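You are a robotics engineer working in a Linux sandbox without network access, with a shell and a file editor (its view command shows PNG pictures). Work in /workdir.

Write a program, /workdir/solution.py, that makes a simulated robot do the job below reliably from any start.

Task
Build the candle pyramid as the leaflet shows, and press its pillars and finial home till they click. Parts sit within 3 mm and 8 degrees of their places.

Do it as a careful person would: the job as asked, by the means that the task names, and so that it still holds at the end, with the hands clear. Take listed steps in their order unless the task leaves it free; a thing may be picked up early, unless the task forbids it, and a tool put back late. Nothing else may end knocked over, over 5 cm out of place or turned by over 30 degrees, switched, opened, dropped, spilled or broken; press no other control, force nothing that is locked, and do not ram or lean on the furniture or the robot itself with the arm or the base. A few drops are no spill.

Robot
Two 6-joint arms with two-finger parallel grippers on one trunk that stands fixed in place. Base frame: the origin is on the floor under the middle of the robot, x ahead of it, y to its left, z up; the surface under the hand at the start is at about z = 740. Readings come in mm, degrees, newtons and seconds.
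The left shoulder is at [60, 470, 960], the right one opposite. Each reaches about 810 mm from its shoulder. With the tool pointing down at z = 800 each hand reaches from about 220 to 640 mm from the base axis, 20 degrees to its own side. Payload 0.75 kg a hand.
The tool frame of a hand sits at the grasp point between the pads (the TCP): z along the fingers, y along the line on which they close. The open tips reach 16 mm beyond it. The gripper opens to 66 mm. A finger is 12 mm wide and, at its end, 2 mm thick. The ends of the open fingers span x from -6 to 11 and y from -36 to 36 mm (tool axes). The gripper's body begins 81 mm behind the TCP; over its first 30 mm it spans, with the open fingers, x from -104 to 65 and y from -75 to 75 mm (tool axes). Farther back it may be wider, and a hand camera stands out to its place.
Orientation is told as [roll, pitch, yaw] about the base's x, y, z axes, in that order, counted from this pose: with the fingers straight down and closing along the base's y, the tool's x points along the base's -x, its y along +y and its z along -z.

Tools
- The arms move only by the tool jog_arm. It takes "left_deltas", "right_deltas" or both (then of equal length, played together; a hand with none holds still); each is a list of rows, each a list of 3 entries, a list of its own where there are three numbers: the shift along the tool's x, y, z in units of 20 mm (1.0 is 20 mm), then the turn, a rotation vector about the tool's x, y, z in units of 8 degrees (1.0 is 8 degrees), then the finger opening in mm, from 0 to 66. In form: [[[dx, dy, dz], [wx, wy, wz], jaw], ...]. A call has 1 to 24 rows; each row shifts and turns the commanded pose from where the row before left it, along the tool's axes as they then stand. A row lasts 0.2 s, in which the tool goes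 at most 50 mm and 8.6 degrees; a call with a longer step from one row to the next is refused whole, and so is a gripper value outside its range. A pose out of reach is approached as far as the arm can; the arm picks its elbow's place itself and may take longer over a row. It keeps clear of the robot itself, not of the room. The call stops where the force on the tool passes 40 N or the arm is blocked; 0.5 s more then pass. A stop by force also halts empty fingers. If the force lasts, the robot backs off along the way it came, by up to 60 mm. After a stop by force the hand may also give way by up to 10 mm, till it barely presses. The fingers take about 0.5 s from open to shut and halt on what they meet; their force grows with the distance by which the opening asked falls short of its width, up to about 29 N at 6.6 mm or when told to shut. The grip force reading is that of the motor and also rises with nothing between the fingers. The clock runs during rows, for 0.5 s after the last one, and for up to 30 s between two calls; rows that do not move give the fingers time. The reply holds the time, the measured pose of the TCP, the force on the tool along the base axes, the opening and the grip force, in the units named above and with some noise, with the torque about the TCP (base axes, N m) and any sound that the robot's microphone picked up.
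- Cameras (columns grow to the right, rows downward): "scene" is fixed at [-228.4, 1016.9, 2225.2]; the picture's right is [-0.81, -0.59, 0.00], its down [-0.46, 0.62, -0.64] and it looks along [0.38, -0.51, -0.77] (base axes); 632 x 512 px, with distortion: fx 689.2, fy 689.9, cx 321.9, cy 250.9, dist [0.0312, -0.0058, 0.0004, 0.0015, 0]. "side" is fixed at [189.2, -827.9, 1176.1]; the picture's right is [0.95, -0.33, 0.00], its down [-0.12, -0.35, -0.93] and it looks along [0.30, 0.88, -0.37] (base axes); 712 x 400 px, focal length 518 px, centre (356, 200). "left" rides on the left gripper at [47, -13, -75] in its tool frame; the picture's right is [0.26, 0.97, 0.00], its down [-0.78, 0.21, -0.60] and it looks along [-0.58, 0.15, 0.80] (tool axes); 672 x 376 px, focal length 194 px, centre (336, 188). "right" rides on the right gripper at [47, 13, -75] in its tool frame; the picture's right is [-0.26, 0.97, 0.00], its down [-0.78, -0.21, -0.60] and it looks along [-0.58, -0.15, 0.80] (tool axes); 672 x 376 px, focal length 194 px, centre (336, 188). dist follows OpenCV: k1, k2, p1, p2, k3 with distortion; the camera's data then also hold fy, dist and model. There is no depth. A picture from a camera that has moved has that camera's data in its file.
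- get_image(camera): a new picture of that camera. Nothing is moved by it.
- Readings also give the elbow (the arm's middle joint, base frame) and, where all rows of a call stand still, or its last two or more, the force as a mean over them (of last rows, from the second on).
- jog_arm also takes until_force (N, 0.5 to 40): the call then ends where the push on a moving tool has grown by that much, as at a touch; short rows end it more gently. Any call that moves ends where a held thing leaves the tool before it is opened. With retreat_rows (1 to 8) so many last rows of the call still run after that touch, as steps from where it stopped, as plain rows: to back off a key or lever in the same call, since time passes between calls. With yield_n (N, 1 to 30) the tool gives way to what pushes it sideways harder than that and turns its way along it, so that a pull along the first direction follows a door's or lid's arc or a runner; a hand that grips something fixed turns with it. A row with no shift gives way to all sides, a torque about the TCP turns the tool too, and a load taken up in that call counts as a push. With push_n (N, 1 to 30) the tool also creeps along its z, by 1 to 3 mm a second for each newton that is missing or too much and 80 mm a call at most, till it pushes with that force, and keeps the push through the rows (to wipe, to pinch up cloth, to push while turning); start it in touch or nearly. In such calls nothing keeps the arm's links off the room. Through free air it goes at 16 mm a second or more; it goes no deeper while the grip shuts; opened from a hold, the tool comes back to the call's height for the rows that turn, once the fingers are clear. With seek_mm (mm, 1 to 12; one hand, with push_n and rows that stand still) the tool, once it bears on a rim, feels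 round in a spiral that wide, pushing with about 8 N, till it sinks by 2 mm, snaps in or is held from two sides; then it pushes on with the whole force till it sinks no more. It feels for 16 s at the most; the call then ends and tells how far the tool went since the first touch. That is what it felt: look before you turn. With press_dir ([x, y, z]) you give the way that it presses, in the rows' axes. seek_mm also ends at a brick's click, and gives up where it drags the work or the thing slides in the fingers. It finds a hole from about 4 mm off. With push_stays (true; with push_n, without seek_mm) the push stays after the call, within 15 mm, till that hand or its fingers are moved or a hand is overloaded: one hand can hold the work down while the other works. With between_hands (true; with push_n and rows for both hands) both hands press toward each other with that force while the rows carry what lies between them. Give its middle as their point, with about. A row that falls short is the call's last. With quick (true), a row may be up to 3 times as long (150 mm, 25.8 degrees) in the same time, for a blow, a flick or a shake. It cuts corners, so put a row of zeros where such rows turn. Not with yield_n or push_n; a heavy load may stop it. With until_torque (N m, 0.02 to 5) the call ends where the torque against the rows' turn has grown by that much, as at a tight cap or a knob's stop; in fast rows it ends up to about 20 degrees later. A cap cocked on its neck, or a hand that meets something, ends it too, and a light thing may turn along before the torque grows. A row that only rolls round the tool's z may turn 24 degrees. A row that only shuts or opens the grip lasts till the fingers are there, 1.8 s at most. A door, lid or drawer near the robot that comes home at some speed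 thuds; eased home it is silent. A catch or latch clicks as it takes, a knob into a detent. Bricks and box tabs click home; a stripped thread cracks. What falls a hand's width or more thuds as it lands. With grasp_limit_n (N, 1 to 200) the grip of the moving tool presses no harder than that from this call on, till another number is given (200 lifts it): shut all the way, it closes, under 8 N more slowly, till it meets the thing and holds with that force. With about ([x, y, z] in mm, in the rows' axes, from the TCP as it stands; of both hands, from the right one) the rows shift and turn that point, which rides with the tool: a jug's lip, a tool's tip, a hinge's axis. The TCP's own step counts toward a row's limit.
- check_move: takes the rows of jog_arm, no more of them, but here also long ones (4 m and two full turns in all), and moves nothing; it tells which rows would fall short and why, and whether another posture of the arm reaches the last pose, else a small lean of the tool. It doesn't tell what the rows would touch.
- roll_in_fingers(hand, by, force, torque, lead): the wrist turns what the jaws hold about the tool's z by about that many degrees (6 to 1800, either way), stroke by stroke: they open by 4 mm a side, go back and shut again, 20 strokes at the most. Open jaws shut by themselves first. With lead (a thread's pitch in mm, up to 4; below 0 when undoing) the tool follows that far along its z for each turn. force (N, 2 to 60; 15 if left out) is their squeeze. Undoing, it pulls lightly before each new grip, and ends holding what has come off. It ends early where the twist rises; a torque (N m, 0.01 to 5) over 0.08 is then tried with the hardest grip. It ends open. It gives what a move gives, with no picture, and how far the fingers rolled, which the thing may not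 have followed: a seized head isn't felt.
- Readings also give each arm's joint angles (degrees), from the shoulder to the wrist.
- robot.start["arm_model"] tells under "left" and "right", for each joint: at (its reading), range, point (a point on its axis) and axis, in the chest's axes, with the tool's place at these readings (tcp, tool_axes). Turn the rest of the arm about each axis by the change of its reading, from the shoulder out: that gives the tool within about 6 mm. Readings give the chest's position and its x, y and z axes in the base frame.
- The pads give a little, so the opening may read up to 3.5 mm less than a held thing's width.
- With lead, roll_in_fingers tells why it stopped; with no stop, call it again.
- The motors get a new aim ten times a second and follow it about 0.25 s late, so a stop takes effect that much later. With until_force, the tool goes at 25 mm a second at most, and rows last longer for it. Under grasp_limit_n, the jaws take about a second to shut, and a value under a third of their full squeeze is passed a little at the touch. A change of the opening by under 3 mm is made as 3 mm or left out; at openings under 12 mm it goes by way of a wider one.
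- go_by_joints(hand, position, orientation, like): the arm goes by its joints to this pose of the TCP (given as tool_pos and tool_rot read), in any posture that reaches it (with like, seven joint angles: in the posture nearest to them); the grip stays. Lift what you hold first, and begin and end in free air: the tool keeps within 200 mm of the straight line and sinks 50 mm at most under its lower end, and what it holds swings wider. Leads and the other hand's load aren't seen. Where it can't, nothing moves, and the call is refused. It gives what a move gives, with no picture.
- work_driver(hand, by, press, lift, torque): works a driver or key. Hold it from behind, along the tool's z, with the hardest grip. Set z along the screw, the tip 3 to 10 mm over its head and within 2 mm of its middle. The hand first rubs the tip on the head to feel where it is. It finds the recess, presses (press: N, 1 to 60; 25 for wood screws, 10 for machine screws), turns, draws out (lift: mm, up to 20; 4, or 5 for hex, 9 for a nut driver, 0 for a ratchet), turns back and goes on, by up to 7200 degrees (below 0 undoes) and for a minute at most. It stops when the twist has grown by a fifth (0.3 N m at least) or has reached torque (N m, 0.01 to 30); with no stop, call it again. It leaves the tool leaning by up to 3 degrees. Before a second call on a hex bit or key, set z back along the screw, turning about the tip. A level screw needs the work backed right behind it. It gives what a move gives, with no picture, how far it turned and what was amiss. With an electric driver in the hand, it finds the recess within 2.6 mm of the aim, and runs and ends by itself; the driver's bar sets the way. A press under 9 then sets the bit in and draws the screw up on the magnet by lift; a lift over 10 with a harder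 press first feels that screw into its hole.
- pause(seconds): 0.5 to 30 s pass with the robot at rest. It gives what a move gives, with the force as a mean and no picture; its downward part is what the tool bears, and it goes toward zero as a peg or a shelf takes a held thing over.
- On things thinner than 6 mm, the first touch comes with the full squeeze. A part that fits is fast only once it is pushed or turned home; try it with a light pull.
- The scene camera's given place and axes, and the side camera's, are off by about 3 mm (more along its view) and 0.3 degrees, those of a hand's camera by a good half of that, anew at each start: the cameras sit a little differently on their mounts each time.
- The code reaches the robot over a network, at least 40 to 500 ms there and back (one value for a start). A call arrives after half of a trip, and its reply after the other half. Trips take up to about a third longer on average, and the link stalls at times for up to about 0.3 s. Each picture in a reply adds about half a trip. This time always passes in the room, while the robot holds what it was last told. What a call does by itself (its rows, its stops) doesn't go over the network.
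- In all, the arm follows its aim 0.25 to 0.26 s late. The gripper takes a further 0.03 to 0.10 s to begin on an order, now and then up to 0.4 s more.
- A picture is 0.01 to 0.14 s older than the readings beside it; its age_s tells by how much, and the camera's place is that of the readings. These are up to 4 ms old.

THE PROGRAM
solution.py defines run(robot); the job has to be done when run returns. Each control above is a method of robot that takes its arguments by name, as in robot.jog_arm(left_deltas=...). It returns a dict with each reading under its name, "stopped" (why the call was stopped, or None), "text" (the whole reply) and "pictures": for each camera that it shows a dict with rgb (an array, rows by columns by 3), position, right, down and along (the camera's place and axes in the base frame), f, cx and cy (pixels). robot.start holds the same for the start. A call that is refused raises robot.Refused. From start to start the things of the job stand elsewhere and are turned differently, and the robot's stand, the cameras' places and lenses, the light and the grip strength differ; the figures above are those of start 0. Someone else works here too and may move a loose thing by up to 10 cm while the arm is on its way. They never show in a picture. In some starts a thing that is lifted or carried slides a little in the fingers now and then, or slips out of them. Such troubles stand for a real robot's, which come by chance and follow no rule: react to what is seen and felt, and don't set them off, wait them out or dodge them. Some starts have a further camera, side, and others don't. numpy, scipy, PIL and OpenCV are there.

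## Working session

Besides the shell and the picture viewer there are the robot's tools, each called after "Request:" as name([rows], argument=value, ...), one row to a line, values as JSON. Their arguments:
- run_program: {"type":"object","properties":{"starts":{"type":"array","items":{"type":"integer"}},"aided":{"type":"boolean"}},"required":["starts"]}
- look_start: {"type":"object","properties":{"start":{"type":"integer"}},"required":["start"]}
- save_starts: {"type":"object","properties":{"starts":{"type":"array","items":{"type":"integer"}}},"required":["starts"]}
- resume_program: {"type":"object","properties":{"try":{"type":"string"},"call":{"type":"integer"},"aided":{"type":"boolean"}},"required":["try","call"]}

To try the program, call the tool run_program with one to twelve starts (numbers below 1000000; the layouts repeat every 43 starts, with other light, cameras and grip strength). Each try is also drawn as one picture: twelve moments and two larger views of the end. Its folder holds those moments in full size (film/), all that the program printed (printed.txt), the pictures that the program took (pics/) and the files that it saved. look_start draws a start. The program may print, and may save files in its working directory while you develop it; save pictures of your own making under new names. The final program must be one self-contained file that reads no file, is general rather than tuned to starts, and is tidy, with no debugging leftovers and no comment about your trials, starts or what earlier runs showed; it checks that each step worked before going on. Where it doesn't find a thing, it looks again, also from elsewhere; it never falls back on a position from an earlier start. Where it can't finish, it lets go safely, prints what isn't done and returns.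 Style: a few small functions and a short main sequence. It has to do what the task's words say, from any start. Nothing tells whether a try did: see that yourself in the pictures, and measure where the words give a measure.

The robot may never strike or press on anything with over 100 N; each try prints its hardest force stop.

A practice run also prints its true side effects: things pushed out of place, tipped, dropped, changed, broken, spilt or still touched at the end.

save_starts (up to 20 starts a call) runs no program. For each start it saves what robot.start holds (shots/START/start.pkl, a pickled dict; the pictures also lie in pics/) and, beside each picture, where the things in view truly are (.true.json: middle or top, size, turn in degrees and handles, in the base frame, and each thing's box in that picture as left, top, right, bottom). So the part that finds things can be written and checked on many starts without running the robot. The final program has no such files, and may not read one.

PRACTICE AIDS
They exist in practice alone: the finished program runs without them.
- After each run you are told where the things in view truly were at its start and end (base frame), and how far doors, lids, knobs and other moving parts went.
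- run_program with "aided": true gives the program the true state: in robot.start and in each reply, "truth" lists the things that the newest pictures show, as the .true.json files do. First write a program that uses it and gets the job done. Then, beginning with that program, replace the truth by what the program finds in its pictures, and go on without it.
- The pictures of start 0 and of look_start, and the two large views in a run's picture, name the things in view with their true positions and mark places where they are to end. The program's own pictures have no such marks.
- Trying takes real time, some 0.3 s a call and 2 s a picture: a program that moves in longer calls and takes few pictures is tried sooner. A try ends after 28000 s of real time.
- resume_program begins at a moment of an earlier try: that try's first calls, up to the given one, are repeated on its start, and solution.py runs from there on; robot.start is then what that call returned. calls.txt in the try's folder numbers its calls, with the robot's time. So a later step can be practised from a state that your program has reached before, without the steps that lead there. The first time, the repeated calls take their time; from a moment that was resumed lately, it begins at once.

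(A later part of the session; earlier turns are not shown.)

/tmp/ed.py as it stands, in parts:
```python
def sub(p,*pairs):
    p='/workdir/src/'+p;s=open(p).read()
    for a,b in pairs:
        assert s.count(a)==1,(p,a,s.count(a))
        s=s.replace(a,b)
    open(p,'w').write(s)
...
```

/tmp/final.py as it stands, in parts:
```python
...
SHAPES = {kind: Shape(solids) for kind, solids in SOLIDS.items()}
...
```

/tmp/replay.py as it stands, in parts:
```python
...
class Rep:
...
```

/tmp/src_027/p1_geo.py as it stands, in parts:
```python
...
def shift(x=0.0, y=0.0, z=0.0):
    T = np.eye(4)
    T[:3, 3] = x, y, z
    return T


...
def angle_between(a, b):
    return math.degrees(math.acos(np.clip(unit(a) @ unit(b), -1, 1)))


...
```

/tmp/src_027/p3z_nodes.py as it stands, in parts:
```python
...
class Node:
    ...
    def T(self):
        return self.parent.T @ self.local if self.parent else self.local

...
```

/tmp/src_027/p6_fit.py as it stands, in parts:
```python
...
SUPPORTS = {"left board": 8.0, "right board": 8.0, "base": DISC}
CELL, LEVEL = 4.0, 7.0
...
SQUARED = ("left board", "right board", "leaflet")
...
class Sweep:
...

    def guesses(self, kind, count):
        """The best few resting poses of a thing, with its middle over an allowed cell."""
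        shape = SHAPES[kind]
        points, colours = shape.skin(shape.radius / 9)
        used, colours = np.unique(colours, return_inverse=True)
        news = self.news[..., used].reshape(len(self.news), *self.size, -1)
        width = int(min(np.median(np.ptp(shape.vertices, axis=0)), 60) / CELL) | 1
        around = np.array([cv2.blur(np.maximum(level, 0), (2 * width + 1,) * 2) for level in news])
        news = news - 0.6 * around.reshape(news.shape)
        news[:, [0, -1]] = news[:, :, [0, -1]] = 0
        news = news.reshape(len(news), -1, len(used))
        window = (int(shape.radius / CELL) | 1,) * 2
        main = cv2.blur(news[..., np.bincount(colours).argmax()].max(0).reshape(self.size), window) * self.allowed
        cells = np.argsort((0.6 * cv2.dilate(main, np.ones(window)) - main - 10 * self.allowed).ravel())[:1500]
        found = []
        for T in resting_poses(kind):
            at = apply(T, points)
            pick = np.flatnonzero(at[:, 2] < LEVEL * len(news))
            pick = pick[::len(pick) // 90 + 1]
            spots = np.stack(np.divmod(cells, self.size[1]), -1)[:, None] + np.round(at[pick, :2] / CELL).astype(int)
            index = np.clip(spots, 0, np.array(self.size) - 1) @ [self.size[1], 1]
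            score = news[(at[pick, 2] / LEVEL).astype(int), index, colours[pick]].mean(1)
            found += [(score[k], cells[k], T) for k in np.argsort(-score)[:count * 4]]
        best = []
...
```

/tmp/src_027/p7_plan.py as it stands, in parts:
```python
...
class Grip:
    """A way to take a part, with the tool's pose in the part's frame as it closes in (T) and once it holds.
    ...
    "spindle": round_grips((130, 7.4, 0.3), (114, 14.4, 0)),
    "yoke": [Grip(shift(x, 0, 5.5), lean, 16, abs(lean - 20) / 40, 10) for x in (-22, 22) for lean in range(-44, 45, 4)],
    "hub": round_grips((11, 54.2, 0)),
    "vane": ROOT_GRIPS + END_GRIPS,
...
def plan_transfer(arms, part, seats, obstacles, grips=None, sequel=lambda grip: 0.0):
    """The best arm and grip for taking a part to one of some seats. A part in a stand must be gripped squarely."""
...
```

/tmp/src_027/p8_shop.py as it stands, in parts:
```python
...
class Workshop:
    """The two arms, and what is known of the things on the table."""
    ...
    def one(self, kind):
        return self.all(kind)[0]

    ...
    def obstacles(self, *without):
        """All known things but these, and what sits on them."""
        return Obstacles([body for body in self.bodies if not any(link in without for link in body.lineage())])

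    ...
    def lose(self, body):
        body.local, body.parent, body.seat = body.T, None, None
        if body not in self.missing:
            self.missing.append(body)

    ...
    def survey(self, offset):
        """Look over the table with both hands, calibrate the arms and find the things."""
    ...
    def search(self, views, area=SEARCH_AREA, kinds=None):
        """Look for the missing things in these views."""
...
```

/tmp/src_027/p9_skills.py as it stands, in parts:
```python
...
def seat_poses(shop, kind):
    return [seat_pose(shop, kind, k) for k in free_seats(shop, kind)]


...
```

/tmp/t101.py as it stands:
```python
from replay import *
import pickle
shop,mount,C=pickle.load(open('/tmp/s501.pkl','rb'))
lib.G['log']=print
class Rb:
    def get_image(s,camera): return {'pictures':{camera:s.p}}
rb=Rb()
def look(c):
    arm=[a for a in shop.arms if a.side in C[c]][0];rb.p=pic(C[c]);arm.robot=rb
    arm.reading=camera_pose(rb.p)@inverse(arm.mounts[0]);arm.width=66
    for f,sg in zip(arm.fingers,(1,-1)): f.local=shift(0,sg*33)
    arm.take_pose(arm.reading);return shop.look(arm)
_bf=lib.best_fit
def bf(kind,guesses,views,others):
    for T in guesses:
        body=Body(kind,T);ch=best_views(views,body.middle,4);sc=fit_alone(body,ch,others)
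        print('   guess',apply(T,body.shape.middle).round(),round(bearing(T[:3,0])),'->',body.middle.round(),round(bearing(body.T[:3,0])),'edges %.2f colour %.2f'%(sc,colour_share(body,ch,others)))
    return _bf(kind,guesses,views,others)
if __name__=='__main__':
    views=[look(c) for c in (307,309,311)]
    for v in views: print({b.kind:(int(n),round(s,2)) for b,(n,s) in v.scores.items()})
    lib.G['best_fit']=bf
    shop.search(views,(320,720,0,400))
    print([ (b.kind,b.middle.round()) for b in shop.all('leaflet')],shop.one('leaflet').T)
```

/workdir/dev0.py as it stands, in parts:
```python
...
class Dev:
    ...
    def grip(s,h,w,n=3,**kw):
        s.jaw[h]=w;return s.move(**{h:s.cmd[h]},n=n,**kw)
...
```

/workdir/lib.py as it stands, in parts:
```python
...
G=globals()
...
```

View /workdir/v/a.png

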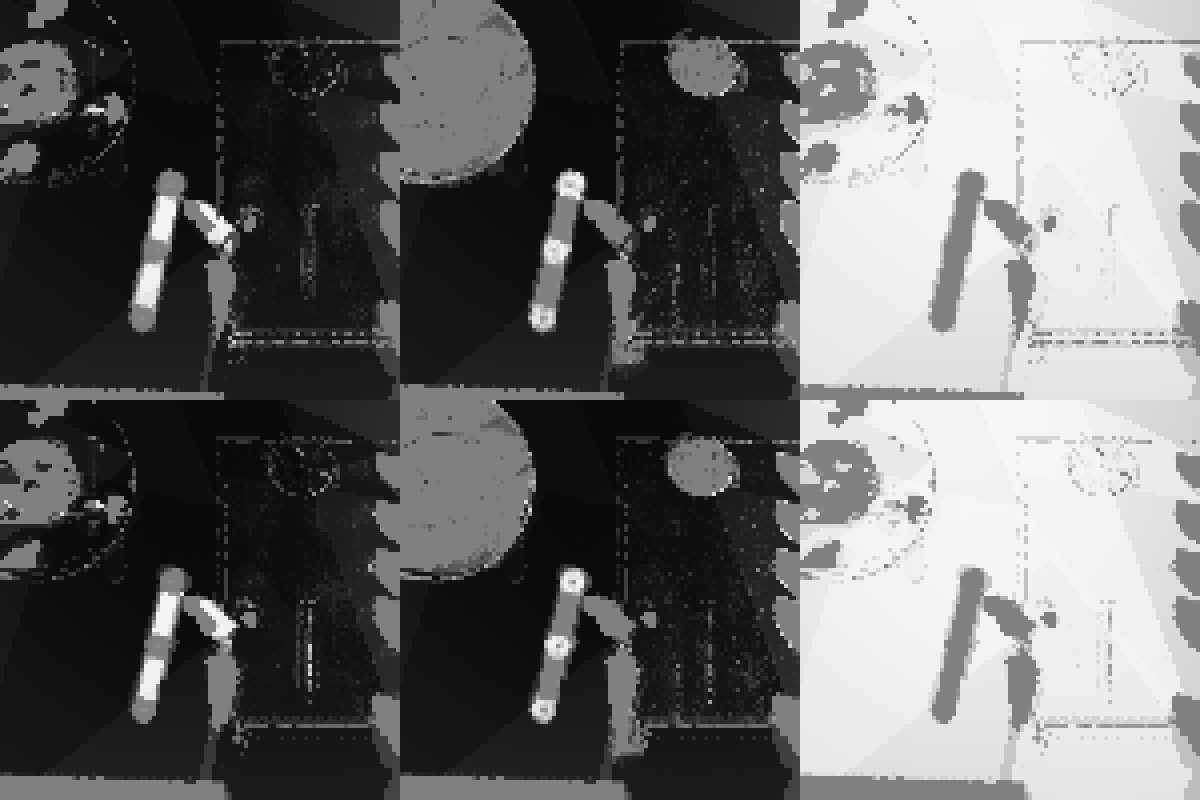

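```bash
cd /tmp; export OMP_NUM_THREADS=1 OPENBLAS_NUM_THREADS=1; cat > e2.py <<'E'
from ed import *
sub('p6_fit.py',
('''main = cv2.blur(news[..., np.bincount(colours).argmax()].max(0).reshape(self.size), window) * self.allowed''',
 '''main = cv2.blur(news[..., np.bincount(colours).argmax()].max(0, initial=0).reshape(self.size), window) * self.allowed'''))
E
python3 e2.py; cat > t103.py <<'E'
from t101 import *
views=[look(c) for c in (307,309,311)]
lib.G['best_fit']=bf
y=shop.one('yoke');shop.search(views,(320,720,0,400))
t=time.time() if 0 else None
p=plan_transfer(shop.arms,y,seat_poses(shop,'yoke'),shop.obstacles(y));print(p.cost,p.arm and (p.arm.side,(y.T@p.grip.T)[:3,2]))
shop.lose(y);views=[look(c) for c in C if 313<=c<=361];print(len(views));shop.search(views)
p=plan_transfer(shop.arms,y,seat_poses(shop,'yoke'),shop.obstacles(y));print(p.cost,p.arm and (p.arm.side,(y.T@p.grip.T)[:3,2]))
E
cat > t104.py <<'E'
from replay import *
import time
for run in sys.argv[1:]:
    old=[]
    for l in open(f'/workdir/runs/{run}/out.txt'):
        if not l.startswith('[25 '): continue
        m=re.search(r'found (\w+) \[([^\]]*)\] \[([^\]]*)\]',l)
        if m: old.append((m[1],np.array(m[2].split(),float),np.array(m[3].split(),float)))
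        elif 'found' in l: old.append((l.split('found')[1].split()[0],None,None))
    R=Rep(run,26);new=[]
    lib.G['log']=lambda *a:new.append(a[1:]) if a[0]=='found' else None
    shop=R.shop=Workshop(R);t=time.time()
    try: shop.survey((0,0,0,0,0))
    except Exception as e: print('EXC',repr(e))
    out=[]
    for k,m,u in old:
        c=[(np.linalg.norm(m-b),angle_between(u,v)) for kk,b,v in new if kk==k and b is not None and m is not None]
        if m is None: out.append(k+' oldNone')
        elif not c or min(c)[0]>5 or min(c)[1]>20: out.append('%s %s %s new %s'%(k,m,u,[(b,v) for kk,b,v in new if kk==k]))
    print(run,len(old),len(new),'%.0fs'%(time.time()-t),'missing',[b.kind for b in shop.missing],'leaf',shop.one('leaflet').T[:3,3].round(),out,flush=True)
E
python3 t103.py; cd /workdir/runs; A=$(ls -d 027_start* 025_start45[4-9]); B=$(ls -d 024_start* 025_start46*); cd /tmp; (timeout 500 python3 t104.py $A > s1.txt 2>&1 &); timeout 500 python3 t104.py $B > s2.txt 2>&1; sleep 10; cut -c1-330 s1.txt s2.txt
```

```text
   guess [416.   4. 762.] 80 -> [415.   7. 761.] 81 edges 0.05 colour -0.33
   guess [452.   0. 762.] 170 -> [456.  -3. 761.] 166 edges 0.05 colour -0.45
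   guess [332. 396. 745.] 20 -> [334. 393. 744.] 18 edges 0.07 colour -0.51
   guess [696.   0. 745.] 20 -> [705.  -5. 749.] 20 edges 0.06 colour -0.66
   guess [568. 308. 761.] 0 -> [571. 306. 757.] -1 edges 0.08 colour -0.57
   guess [604. 148. 745.] 170 -> [615. 145. 745.] 168 edges 0.14 colour 0.08
   guess [456. 396. 753.] 170 -> [455. 394. 752.] 174 edges 0.09 colour -0.40
   guess [576. 396. 753.] 180 -> [570. 395. 751.] -180 edges 0.08 colour -0.47
   guess [484. 396. 753.] 170 -> [484. 396. 752.] -179 edges 0.10 colour -0.46
   guess [520. 396. 753.] 10 -> [516. 394. 753.] 9 edges 0.07 colour -0.45
   guess [424.  40. 762.] -80 -> [421.  40. 762.] -82 edges 0.18 colour -0.09
   guess [636. 140. 745.] 170 -> [631. 141. 744.] 167 edges 0.39 colour 0.11
   guess [700. 396. 745.] 170 -> [695. 402. 744.] 168 edges 0.01 colour -0.64
   guess [516.   0. 745.] -10 -> [508.   0. 744.] -11 edges 0.01 colour -0.64
   guess [424. 396. 753.] -10 -> [434. 395. 752.] -2 edges 0.08 colour -0.51
   guess [664.   0. 745.] 10 -> [667.  -3. 747.] 20 edges 0.01 colour -0.67
   guess [456.  32. 762.] -30 -> [458.  28. 763.] -40 edges 0.10 colour -0.37
   guess [716. 368. 745.] -70 -> [715. 368. 745.] -68 edges 0.00 colour -0.68
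   guess [484.   0. 762.] -50 -> [477.   5. 761.] -51 edges 0.09 colour -0.46
   guess [652. 396. 753.] 170 -> [648. 398. 753.] 166 edges 0.02 colour -0.63
   guess [540. 168. 745.] -20 -> [551. 159. 745.] -13 edges 0.18 colour 0.37
   guess [504. 176. 745.] -20 -> [501. 170. 744.] -13 edges 0.35 colour 0.14
   guess [700.  36. 745.] 60 -> [711.  36. 747.] 63 edges 0.09 colour -0.65
   guess [572. 156. 745.] -10 -> [565. 156. 745.] -13 edges 0.65 colour 0.81
   guess [564.   0. 745.] -10 -> [559.   0. 744.] -7 edges 0.01 colour -0.68
   guess [396.  56. 762.] 60 -> [398.  56. 762.] 60 edges 0.10 colour -0.10
   guess [704. 128. 745.] -10 -> [696. 128. 745.] -11 edges 0.26 colour -0.36
   guess [716. 336. 745.] 100 -> [715. 338. 745.] 104 edges 0.00 colour -0.68
   guess [424.  72. 762.] 90 -> [425.  71. 756.] 90 edges 0.10 colour -0.30
found yoke [565. 156. 745.] [0.   0.01 1.  ]
7.485731900041043 ('left', array([ 0.  ,  0.01, -1.  ]))
24
   guess [552. 160. 745.] -10 -> [550. 159. 744.] -13 edges 0.21 colour 0.42
   guess [ 312. -532.  745.] -30 -> [ 311. -534.  744.] -29 edges 0.07 colour 0.23
   guess [ 736. -532.  745.] 70 -> [ 739. -537.  748.] 62 edges 0.01 colour -0.30
   guess [296.  12. 745.] -130 -> [300.  13. 746.] -136 edges 0.08 colour 0.37
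   guess [565. 156. 745.] -13 -> [565. 155. 744.] -13 edges 0.66 colour 0.86
found yoke [565. 155. 744.] [-0.    0.02  1.  ]
inf None
025_start454 8 8 17s missing [] leaf [650.   9. 747.] []
025_start455 8 9 35s missing ['base'] leaf [701.  61. 745.] ['base [569.  55. 755.] [-0. -0.  1.] new [(None, None), (None, None)]']
025_start456 8 8 13s missing [] leaf [656.  18. 746.] []
025_start457 8 8 19s missing [] leaf [ 710. -138.  745.] []
025_start458 8 8 19s missing [] leaf [703.  13. 746.] []
025_start459 8 8 18s missing [] leaf [709.  36. 746.] ['base [560. 124. 756.] [0.01 0.   1.  ] new [(array([567., 132., 761.]), array([-0.03,  0.12,  0.99]))]']
027_start478 8 8 16s missing [] leaf [695. 161. 745.] []
027_start479 9 9 21s missing ['vane'] leaf [740. -53. 726.] ['vane oldNone']
027_start480 8 9 23s missing [] leaf [638.  47. 747.] []
027_start481 7 7 17s missing [] leaf [640. -24. 747.] []
027_start482 9 10 27s missing [] leaf [706.  59. 745.] ['base [552.  48. 756.] [ 0.01 -0.01  1.  ] new [(None, None), (array([538.,  46., 759.]), array([0.  , 0.08, 1.  ]))]']
027_start483 9 9 23s missing [] leaf [687.  86. 746.] []
027_start484 9 9 19s missing [] leaf [704.  57. 746.] ['hub [651. 220. 762.] [0.12 0.23 0.97] new [(array([652., 220., 762.]), array([-0.11, -0.23,  0.97]))]']
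027_start485 9 9 18s missing [] leaf [647. -47. 746.] []
027_start486 7 7 21s missing [] leaf [706.  60. 746.] ['base [580.  58. 755.] [-0.05  0.06  1.  ] new [(array([573.,  65., 756.]), array([-0.  , -0.01,  1.  ]))]']
027_start487 7 7 16s missing [] leaf [705.  56. 746.] []
024_start442 9 9 15s missing [] leaf [648. -47. 746.] ['base [492.  41. 756.] [0.01 0.   1.  ] new [(array([496.,  35., 757.]), array([-0.07,  0.04,  1.  ]))]']
024_start443 7 7 15s missing [] leaf [704.  58. 746.] []
024_start444 7 7 15s missing [] leaf [707.  57. 745.] []
024_start445 8 9 25s missing [] leaf [711. -65. 745.] ['base [577.  26. 756.] [ 0.   -0.01  1.  ] new [(None, None), (array([569.,  20., 755.]), array([ 0.01, -0.01,  1.  ]))]']
024_start446 7 7 14s missing [] leaf [707.   4. 747.] []
024_start447 8 8 19s missing [] leaf [698. -61. 746.] ['base oldNone']
024_start448 9 9 14s missing [] leaf [703. -23. 746.] ['finial [548. 112. 752.] [0.95 0.   0.31] new [(array([549., 105., 750.]), array([ 0.97,  0.04, -0.25]))]']
024_start449 8 9 17s missing [] leaf [705. -59. 746.] ['base [578. -76. 756.] [ 0. -0.  1.] new [(None, None), (array([575., -84., 755.]), array([0., 0., 1.]))]']
024_start450 7 7 14s missing [] leaf [706.  53. 745.] ['base [533.  35. 755.] [0.01 0.   1.  ] new [(array([527.,  28., 759.]), array([-0.04, -0.1 ,  0.99]))]']
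024_start451 8 8 14s missing [] leaf [600.  16. 746.] []
024_start452 9 9 16s missing [] leaf [745.  10. 746.] []
024_start453 7 7 14s missing [] leaf [655. 136. 746.] []
025_start460 7 8 21s missing [] leaf [710. 102. 746.] ['base [574.  54. 755.] [-0.   -0.01  1.  ] new [(None, None), (array([579.,  58., 754.]), array([0.01, 0.02, 1.  ]))]']
025_start461 7 7 19s missing [] leaf [703.  90. 746.] ['base [536.  79. 756.] [ 0.   -0.01  1.  ] new [(array([524.,  68., 765.]), array([0.03, 0.18, 0.98]))]']
025_start462 8 8 18s missing [] leaf [702. -40. 746.] []
025_start463 8 8 21s missing [] leaf [702.   4. 745.] []
025_start464 7 7 16s missing [] leaf [710.  36. 746.] ['turntable [ 394. -285.  768.] [ 0.01 -0.    1.  ] new [(array([ 399., -282.,  768.]), array([ 0.01, -0.  ,  1.  ]))]', 'fir [ 381. -454.  776.] [0. 0. 1.] new [(array([ 386., -451.,  776.]), array([ 0., -0.,  1.]))]', 'toadstool [ 571. -557.  750.] [ 0.98 -0.02  0.2 ] new [
025_start465 11 11 26s missing [] leaf [654.  99. 746.] []
```

```bash
cd /tmp; export OMP_NUM_THREADS=1 OPENBLAS_NUM_THREADS=1; cp /tmp/src_027/p6_fit.py /workdir/src/p6_fit.py; cat > e3.py <<'E'
from ed import *
sub('p6_fit.py',
('''    def guesses(self, kind, count):
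        """The best few resting poses of a thing, with its middle over an allowed cell."""
''','''    def likely_cells(self, kind, news, main):
        """The cells worth trying: amid patches of a thing's main colour, and on any of a part's colours, as it may be thin."""
        window = (int(SHAPES[kind].radius / CELL) | 1,) * 2
        patches = cv2.blur(news[..., main].max(0).reshape(self.size), window) * self.allowed
        cells = np.argsort((0.6 * cv2.dilate(patches, np.ones(window)) - patches - 10 * self.allowed).ravel())[:1500]
        if kind in SUPPORTS or kind in SQUARED:
            return cells
        specks = cv2.blur(news[:2].max((0, 2)).reshape(self.size), (3, 3)) + 10 * self.allowed
        return np.union1d(cells, np.argsort(-specks.ravel())[:700])

    def guesses(self, kind, count):
        """The best few resting poses of a thing, with its middle over an allowed cell."""
'''),
('''        window = (int(shape.radius / CELL) | 1,) * 2
        main = cv2.blur(news[..., np.bincount(colours).argmax()].max(0).reshape(self.size), window) * self.allowed
        cells = np.argsort((0.6 * cv2.dilate(main, np.ones(window)) - main - 10 * self.allowed).ravel())[:1500]
        found = []
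''','''        cells, found = self.likely_cells(kind, news, np.bincount(colours).argmax()), []
'''))
sub('p7_plan.py',
('''    "yoke": [Grip(shift(x, 0, 5.5), lean, 16, abs(lean - 20) / 40, 10) for x in (-22, 22) for lean in range(-44, 45, 4)],
''','''    "yoke": [Grip(shift(x, 0, z), lean, 16, cost + abs(lean - 20) / 40, depth)
             for z, depth, cost in ((5.5, 10, 0), (8, 13, 1.2)) for x in (-22, 22) for lean in range(-44, 45, 4)],
'''))
E
python3 e3.py; sed -i 's/print(p.cost,p.arm and (p.arm.side,(y.T@p.grip.T)\[:3,2\]))/print(p.cost,p.arm and (p.arm.side,(y.T@p.grip.T)[:3,2],(p.grip.T@p.grip.pads)[:3,3],apply(y.T@p.grip.T,hand_shape(30).vertices)[:,2].min()))/' t103.py; python3 t103.py; cd /workdir/runs; A=$(ls -d 027_start* 025_start45[4-9]); B=$(ls -d 024_start* 025_start46*); cd /tmp; (timeout 500 python3 t104.py $A > s1.txt 2>&1 &); timeout 500 python3 t104.py $B > s2.txt 2>&1; sleep 10; cut -c1-330 s1.txt s2.txt
```

```text
   guess [568. 156. 745.] 170 -> [565. 156. 745.] 167 edges 0.65 colour 0.81
   guess [416.   4. 762.] 80 -> [415.   7. 761.] 81 edges 0.05 colour -0.33
   guess [696.   0. 745.] 20 -> [705.  -5. 749.] 20 edges 0.06 colour -0.66
   guess [372.   0. 762.] 70 -> [378.   3. 762.] 74 edges 0.07 colour -0.45
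   guess [568. 308. 761.] 0 -> [571. 306. 757.] -1 edges 0.08 colour -0.57
found yoke [565. 156. 745.] [-0. -0.  1.]
2.116856286035797 ('left', array([ 0.33, -0.08, -0.94]), array([-22.,   0.,   8.]), 743.224646287979)
24
   guess [568. 156. 745.] 170 -> [565. 155. 744.] 167 edges 0.67 colour 0.86
   guess [ 312. -532.  745.] -30 -> [ 311. -534.  744.] -29 edges 0.07 colour 0.23
   guess [ 736. -532.  745.] 70 -> [ 739. -537.  748.] 62 edges 0.01 colour -0.30
   guess [732. 624. 745.] -50 -> [735. 623. 746.] -49 edges 0.01 colour -0.51
   guess [565. 156. 745.] 167 -> [565. 155. 744.] 167 edges 0.67 colour 0.86
found yoke [565. 155. 744.] [ 0.   -0.02  1.  ]
2.3131889180028646 ('left', array([ 0.14, -0.01, -0.99]), array([22., -0.,  8.]), 743.5606268811648)
025_start454 8 8 20s missing [] leaf [650.   8. 747.] []
025_start455 8 8 18s missing [] leaf [703.  63. 746.] []
025_start456 8 8 18s missing [] leaf [656.  18. 746.] []
025_start457 8 8 16s missing [] leaf [ 710. -138.  745.] []
025_start458 8 8 16s missing [] leaf [703.  13. 746.] []
025_start459 8 8 16s missing [] leaf [709.  35. 746.] []
027_start478 8 8 17s missing [] leaf [695. 161. 745.] ['hub [362. 242. 762.] [-0.08 -0.26  0.96] new [(array([363., 242., 762.]), array([-0.18,  0.2 ,  0.96]))]']
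027_start479 9 9 36s missing ['vane'] leaf [748. -51. 722.] ['vane oldNone']
027_start480 8 8 22s missing [] leaf [638.  48. 747.] []
027_start481 7 7 17s missing [] leaf [640. -24. 747.] []
027_start482 9 9 22s missing [] leaf [705.  58. 746.] []
027_start483 9 9 22s missing [] leaf [687.  86. 746.] []
027_start484 9 9 18s missing [] leaf [704.  57. 746.] ['hub [651. 220. 762.] [0.12 0.23 0.97] new [(array([652., 220., 762.]), array([-0.11, -0.23,  0.97]))]']
027_start485 9 9 22s missing [] leaf [647. -47. 746.] []
027_start486 7 7 16s missing [] leaf [706.  60. 746.] ['base [580.  58. 755.] [-0.05  0.06  1.  ] new [(array([573.,  65., 756.]), array([-0.01, -0.  ,  1.  ]))]']
027_start487 7 7 13s missing [] leaf [705.  56. 746.] []
027_start488 8 8 14s missing [] leaf [713. -64. 745.] []
024_start442 9 9 20s missing [] leaf [648. -47. 746.] []
024_start443 7 7 16s missing [] leaf [705.  58. 746.] []
024_start444 7 7 15s missing [] leaf [707.  57. 745.] []
024_start445 8 8 18s missing [] leaf [711. -65. 745.] []
024_start446 7 7 15s missing [] leaf [707.   4. 747.] []
024_start447 8 7 16s missing [] leaf [696. -63. 746.] ['base oldNone', 'base [567. -27. 754.] [ 0.01 -0.    1.  ] new [(array([556., -36., 756.]), array([ 0.  , -0.01,  1.  ]))]']
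024_start448 9 9 19s missing [] leaf [703. -23. 746.] ['finial [548. 112. 752.] [0.95 0.   0.31] new [(array([550., 105., 750.]), array([ 0.96,  0.02, -0.26]))]']
024_start449 8 8 26s missing [] leaf [705. -58. 746.] []
024_start450 7 7 17s missing [] leaf [706.  54. 745.] []
024_start451 8 8 20s missing [] leaf [600.  16. 746.] []
024_start452 9 9 22s missing [] leaf [745.  10. 746.] []
024_start453 7 7 17s missing [] leaf [655. 136. 746.] []
025_start460 7 7 17s missing [] leaf [710. 102. 746.] []
025_start461 7 7 17s missing [] leaf [705.  90. 745.] []
025_start462 8 8 19s missing [] leaf [702. -40. 746.] []
025_start463 8 8 16s missing [] leaf [702.   4. 746.] ['base [586.  26. 756.] [-0.01 -0.01  1.  ] new [(array([592.,  23., 752.]), array([-0.03,  0.02,  1.  ]))]']
025_start464 7 7 13s missing [] leaf [710.  36. 746.] ['turntable [ 394. -285.  768.] [ 0.01 -0.    1.  ] new [(array([ 399., -282.,  768.]), array([ 0.01, -0.  ,  1.  ]))]', 'fir [ 381. -454.  776.] [0. 0. 1.] new [(array([ 386., -451.,  776.]), array([0., 0., 1.]))]', 'toadstool [ 571. -557.  750.] [ 0.98 -0.02  0.2 ] new [(ar
025_start465 11 11 19s missing [] leaf [654.  99. 746.] []
```

```bash
cd /workdir; grep -n "TRIES" src/*.py; diff -r src /tmp/src_027
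```

```text
src/p9_skills.py:432:HANDY, AWKWARD, TRIES = 4.5, 7.0, 10
src/p9_skills.py:736:        if tries[name] > TRIES or not shop.find_missing():
diff -r src/p6_fit.py /tmp/src_027/p6_fit.py
195,204d194
<     def likely_cells(self, kind, news, main):
<         """The cells worth trying: amid patches of a thing's main colour, and on any of a part's colours, as it may be thin."""
<         window = (int(SHAPES[kind].radius / CELL) | 1,) * 2
<         patches = cv2.blur(news[..., main].max(0).reshape(self.size), window) * self.allowed
<         cells = np.argsort((0.6 * cv2.dilate(patches, np.ones(window)) - patches - 10 * self.allowed).ravel())[:1500]
<         if kind in SUPPORTS or kind in SQUARED:
<             return cells
<         specks = cv2.blur(news[:2].max((0, 2)).reshape(self.size), (3, 3)) + 10 * self.allowed
<         return np.union1d(cells, np.argsort(-specks.ravel())[:700])
< 
216c206,209
<         cells, found = self.likely_cells(kind, news, np.bincount(colours).argmax()), []
---
>         window = (int(shape.radius / CELL) | 1,) * 2
>         main = cv2.blur(news[..., np.bincount(colours).argmax()].max(0).reshape(self.size), window) * self.allowed
>         cells = np.argsort((0.6 * cv2.dilate(main, np.ones(window)) - main - 10 * self.allowed).ravel())[:1500]
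>         found = []
diff -r src/p7_plan.py /tmp/src_027/p7_plan.py
126,127c126
<     "yoke": [Grip(shift(x, 0, z), lean, 16, cost + abs(lean - 20) / 40, depth)
<              for z, depth, cost in ((5.5, 10, 0), (8, 13, 1.2)) for x in (-22, 22) for lean in range(-44, 45, 4)],
---
>     "yoke": [Grip(shift(x, 0, 5.5), lean, 16, abs(lean - 20) / 40, 10) for x in (-22, 22) for lean in range(-44, 45, 4)],
```

```bash
cd /workdir; export OMP_NUM_THREADS=1 OPENBLAS_NUM_THREADS=1; sed -n 725,760p src/p9_skills.py; sed -i 's/^HANDY, AWKWARD, TRIES = 4.5, 7.0, 10/HANDY, AWKWARD, TRIES = 4.5, 7.0, 14/' src/p9_skills.py; python3 build.py solution.py; python3 /tmp/chk.py solution.py; cp solution.py /tmp/solution_029.py; rm -rf /tmp/src_029; cp -r src /tmp/src_029; diff /tmp/solution_028.py solution.py; wc -l solution.py
```

```text
    for body in suspects:
        shop.look_again(body)


def build(shop):
    """Work through the leaflet; returns the name of the step that couldn't be done, if any."""
    tries = collections.Counter()
    while step := next_step(shop):
        name, action, subject = step
        tries[name] += 0.5
        dev_step(shop, name)  #dev
        if tries[name] > TRIES or not shop.find_missing():
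            return name
        try:
            action(shop, subject)
        except Trouble as trouble:
            log("TROUBLE", name, trouble)  #dev
            print(f"Setback with {name}: {trouble}.")
            tries[name] += 0.5
            recover(shop, trouble.suspect)
    return None


def inspect(shop):
    """Look at the pyramid from all round; returns the parts that aren't seen in their places."""
    parts = [body for body in shop.things if body.kind in SEATS and body.seat is not None]
    shares = collections.defaultdict(list)
    for view in shop.look_at(shop.one("base").T[:3, 3] + UP * 110, 210, shop.arms):
        for kind in SPINNING:
            shop.track(view, shop.one(kind))
        for part, (count, share) in matches(view, shop.around(view.arm), parts).items():
            shares[part] += [share] if count >= SEEN else []
    log("INSPECT", [(part.kind, np.round(shares[part], 2)) for part in parts])  #dev
    return [part for part in parts if max(shares[part], default=1) < BORNE_OUT or not sits(shop, part, part.seat)]


unused globals ['run']
unused methods []
unread attrs {'__dict__'}
2646 lines 130344 bytes; long lines []
longest functions [(23, 'survey'), (24, 'look_across'), (25, 'cast'), (26, 'guesses'), (26, 'hand_over'), (26, 'put_in'), (31, 'refine'), (37, 'thread')]
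1048a1049,1058
>     def likely_cells(self, kind, news, main):
>         """The cells worth trying: amid patches of a thing's main colour, and on any of a part's colours, as it may be thin."""
>         window = (int(SHAPES[kind].radius / CELL) | 1,) * 2
>         patches = cv2.blur(news[..., main].max(0).reshape(self.size), window) * self.allowed
>         cells = np.argsort((0.6 * cv2.dilate(patches, np.ones(window)) - patches - 10 * self.allowed).ravel())[:1500]
>         if kind in SUPPORTS or kind in SQUARED:
>             return cells
>         specks = cv2.blur(news[:2].max((0, 2)).reshape(self.size), (3, 3)) + 10 * self.allowed
>         return np.union1d(cells, np.argsort(-specks.ravel())[:700])
> 
1060,1063c1070
<         window = (int(shape.radius / CELL) | 1,) * 2
<         main = cv2.blur(news[..., np.bincount(colours).argmax()].max(0).reshape(self.size), window) * self.allowed
<         cells = np.argsort((0.6 * cv2.dilate(main, np.ones(window)) - main - 10 * self.allowed).ravel())[:1500]
<         found = []
---
>         cells, found = self.likely_cells(kind, news, np.bincount(colours).argmax()), []
1281c1288,1289
<     "yoke": [Grip(shift(x, 0, 5.5), lean, 16, abs(lean - 20) / 40, 10) for x in (-22, 22) for lean in range(-44, 45, 4)],
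---
>     "yoke": [Grip(shift(x, 0, z), lean, 16, cost + abs(lean - 20) / 40, depth)
>              for z, depth, cost in ((5.5, 10, 0), (8, 13, 1.2)) for x in (-22, 22) for lean in range(-44, 45, 4)],
2285c2293
< HANDY, AWKWARD, TRIES = 4.5, 7.0, 10
---
> HANDY, AWKWARD, TRIES = 4.5, 7.0, 14
2645 solution.py
```

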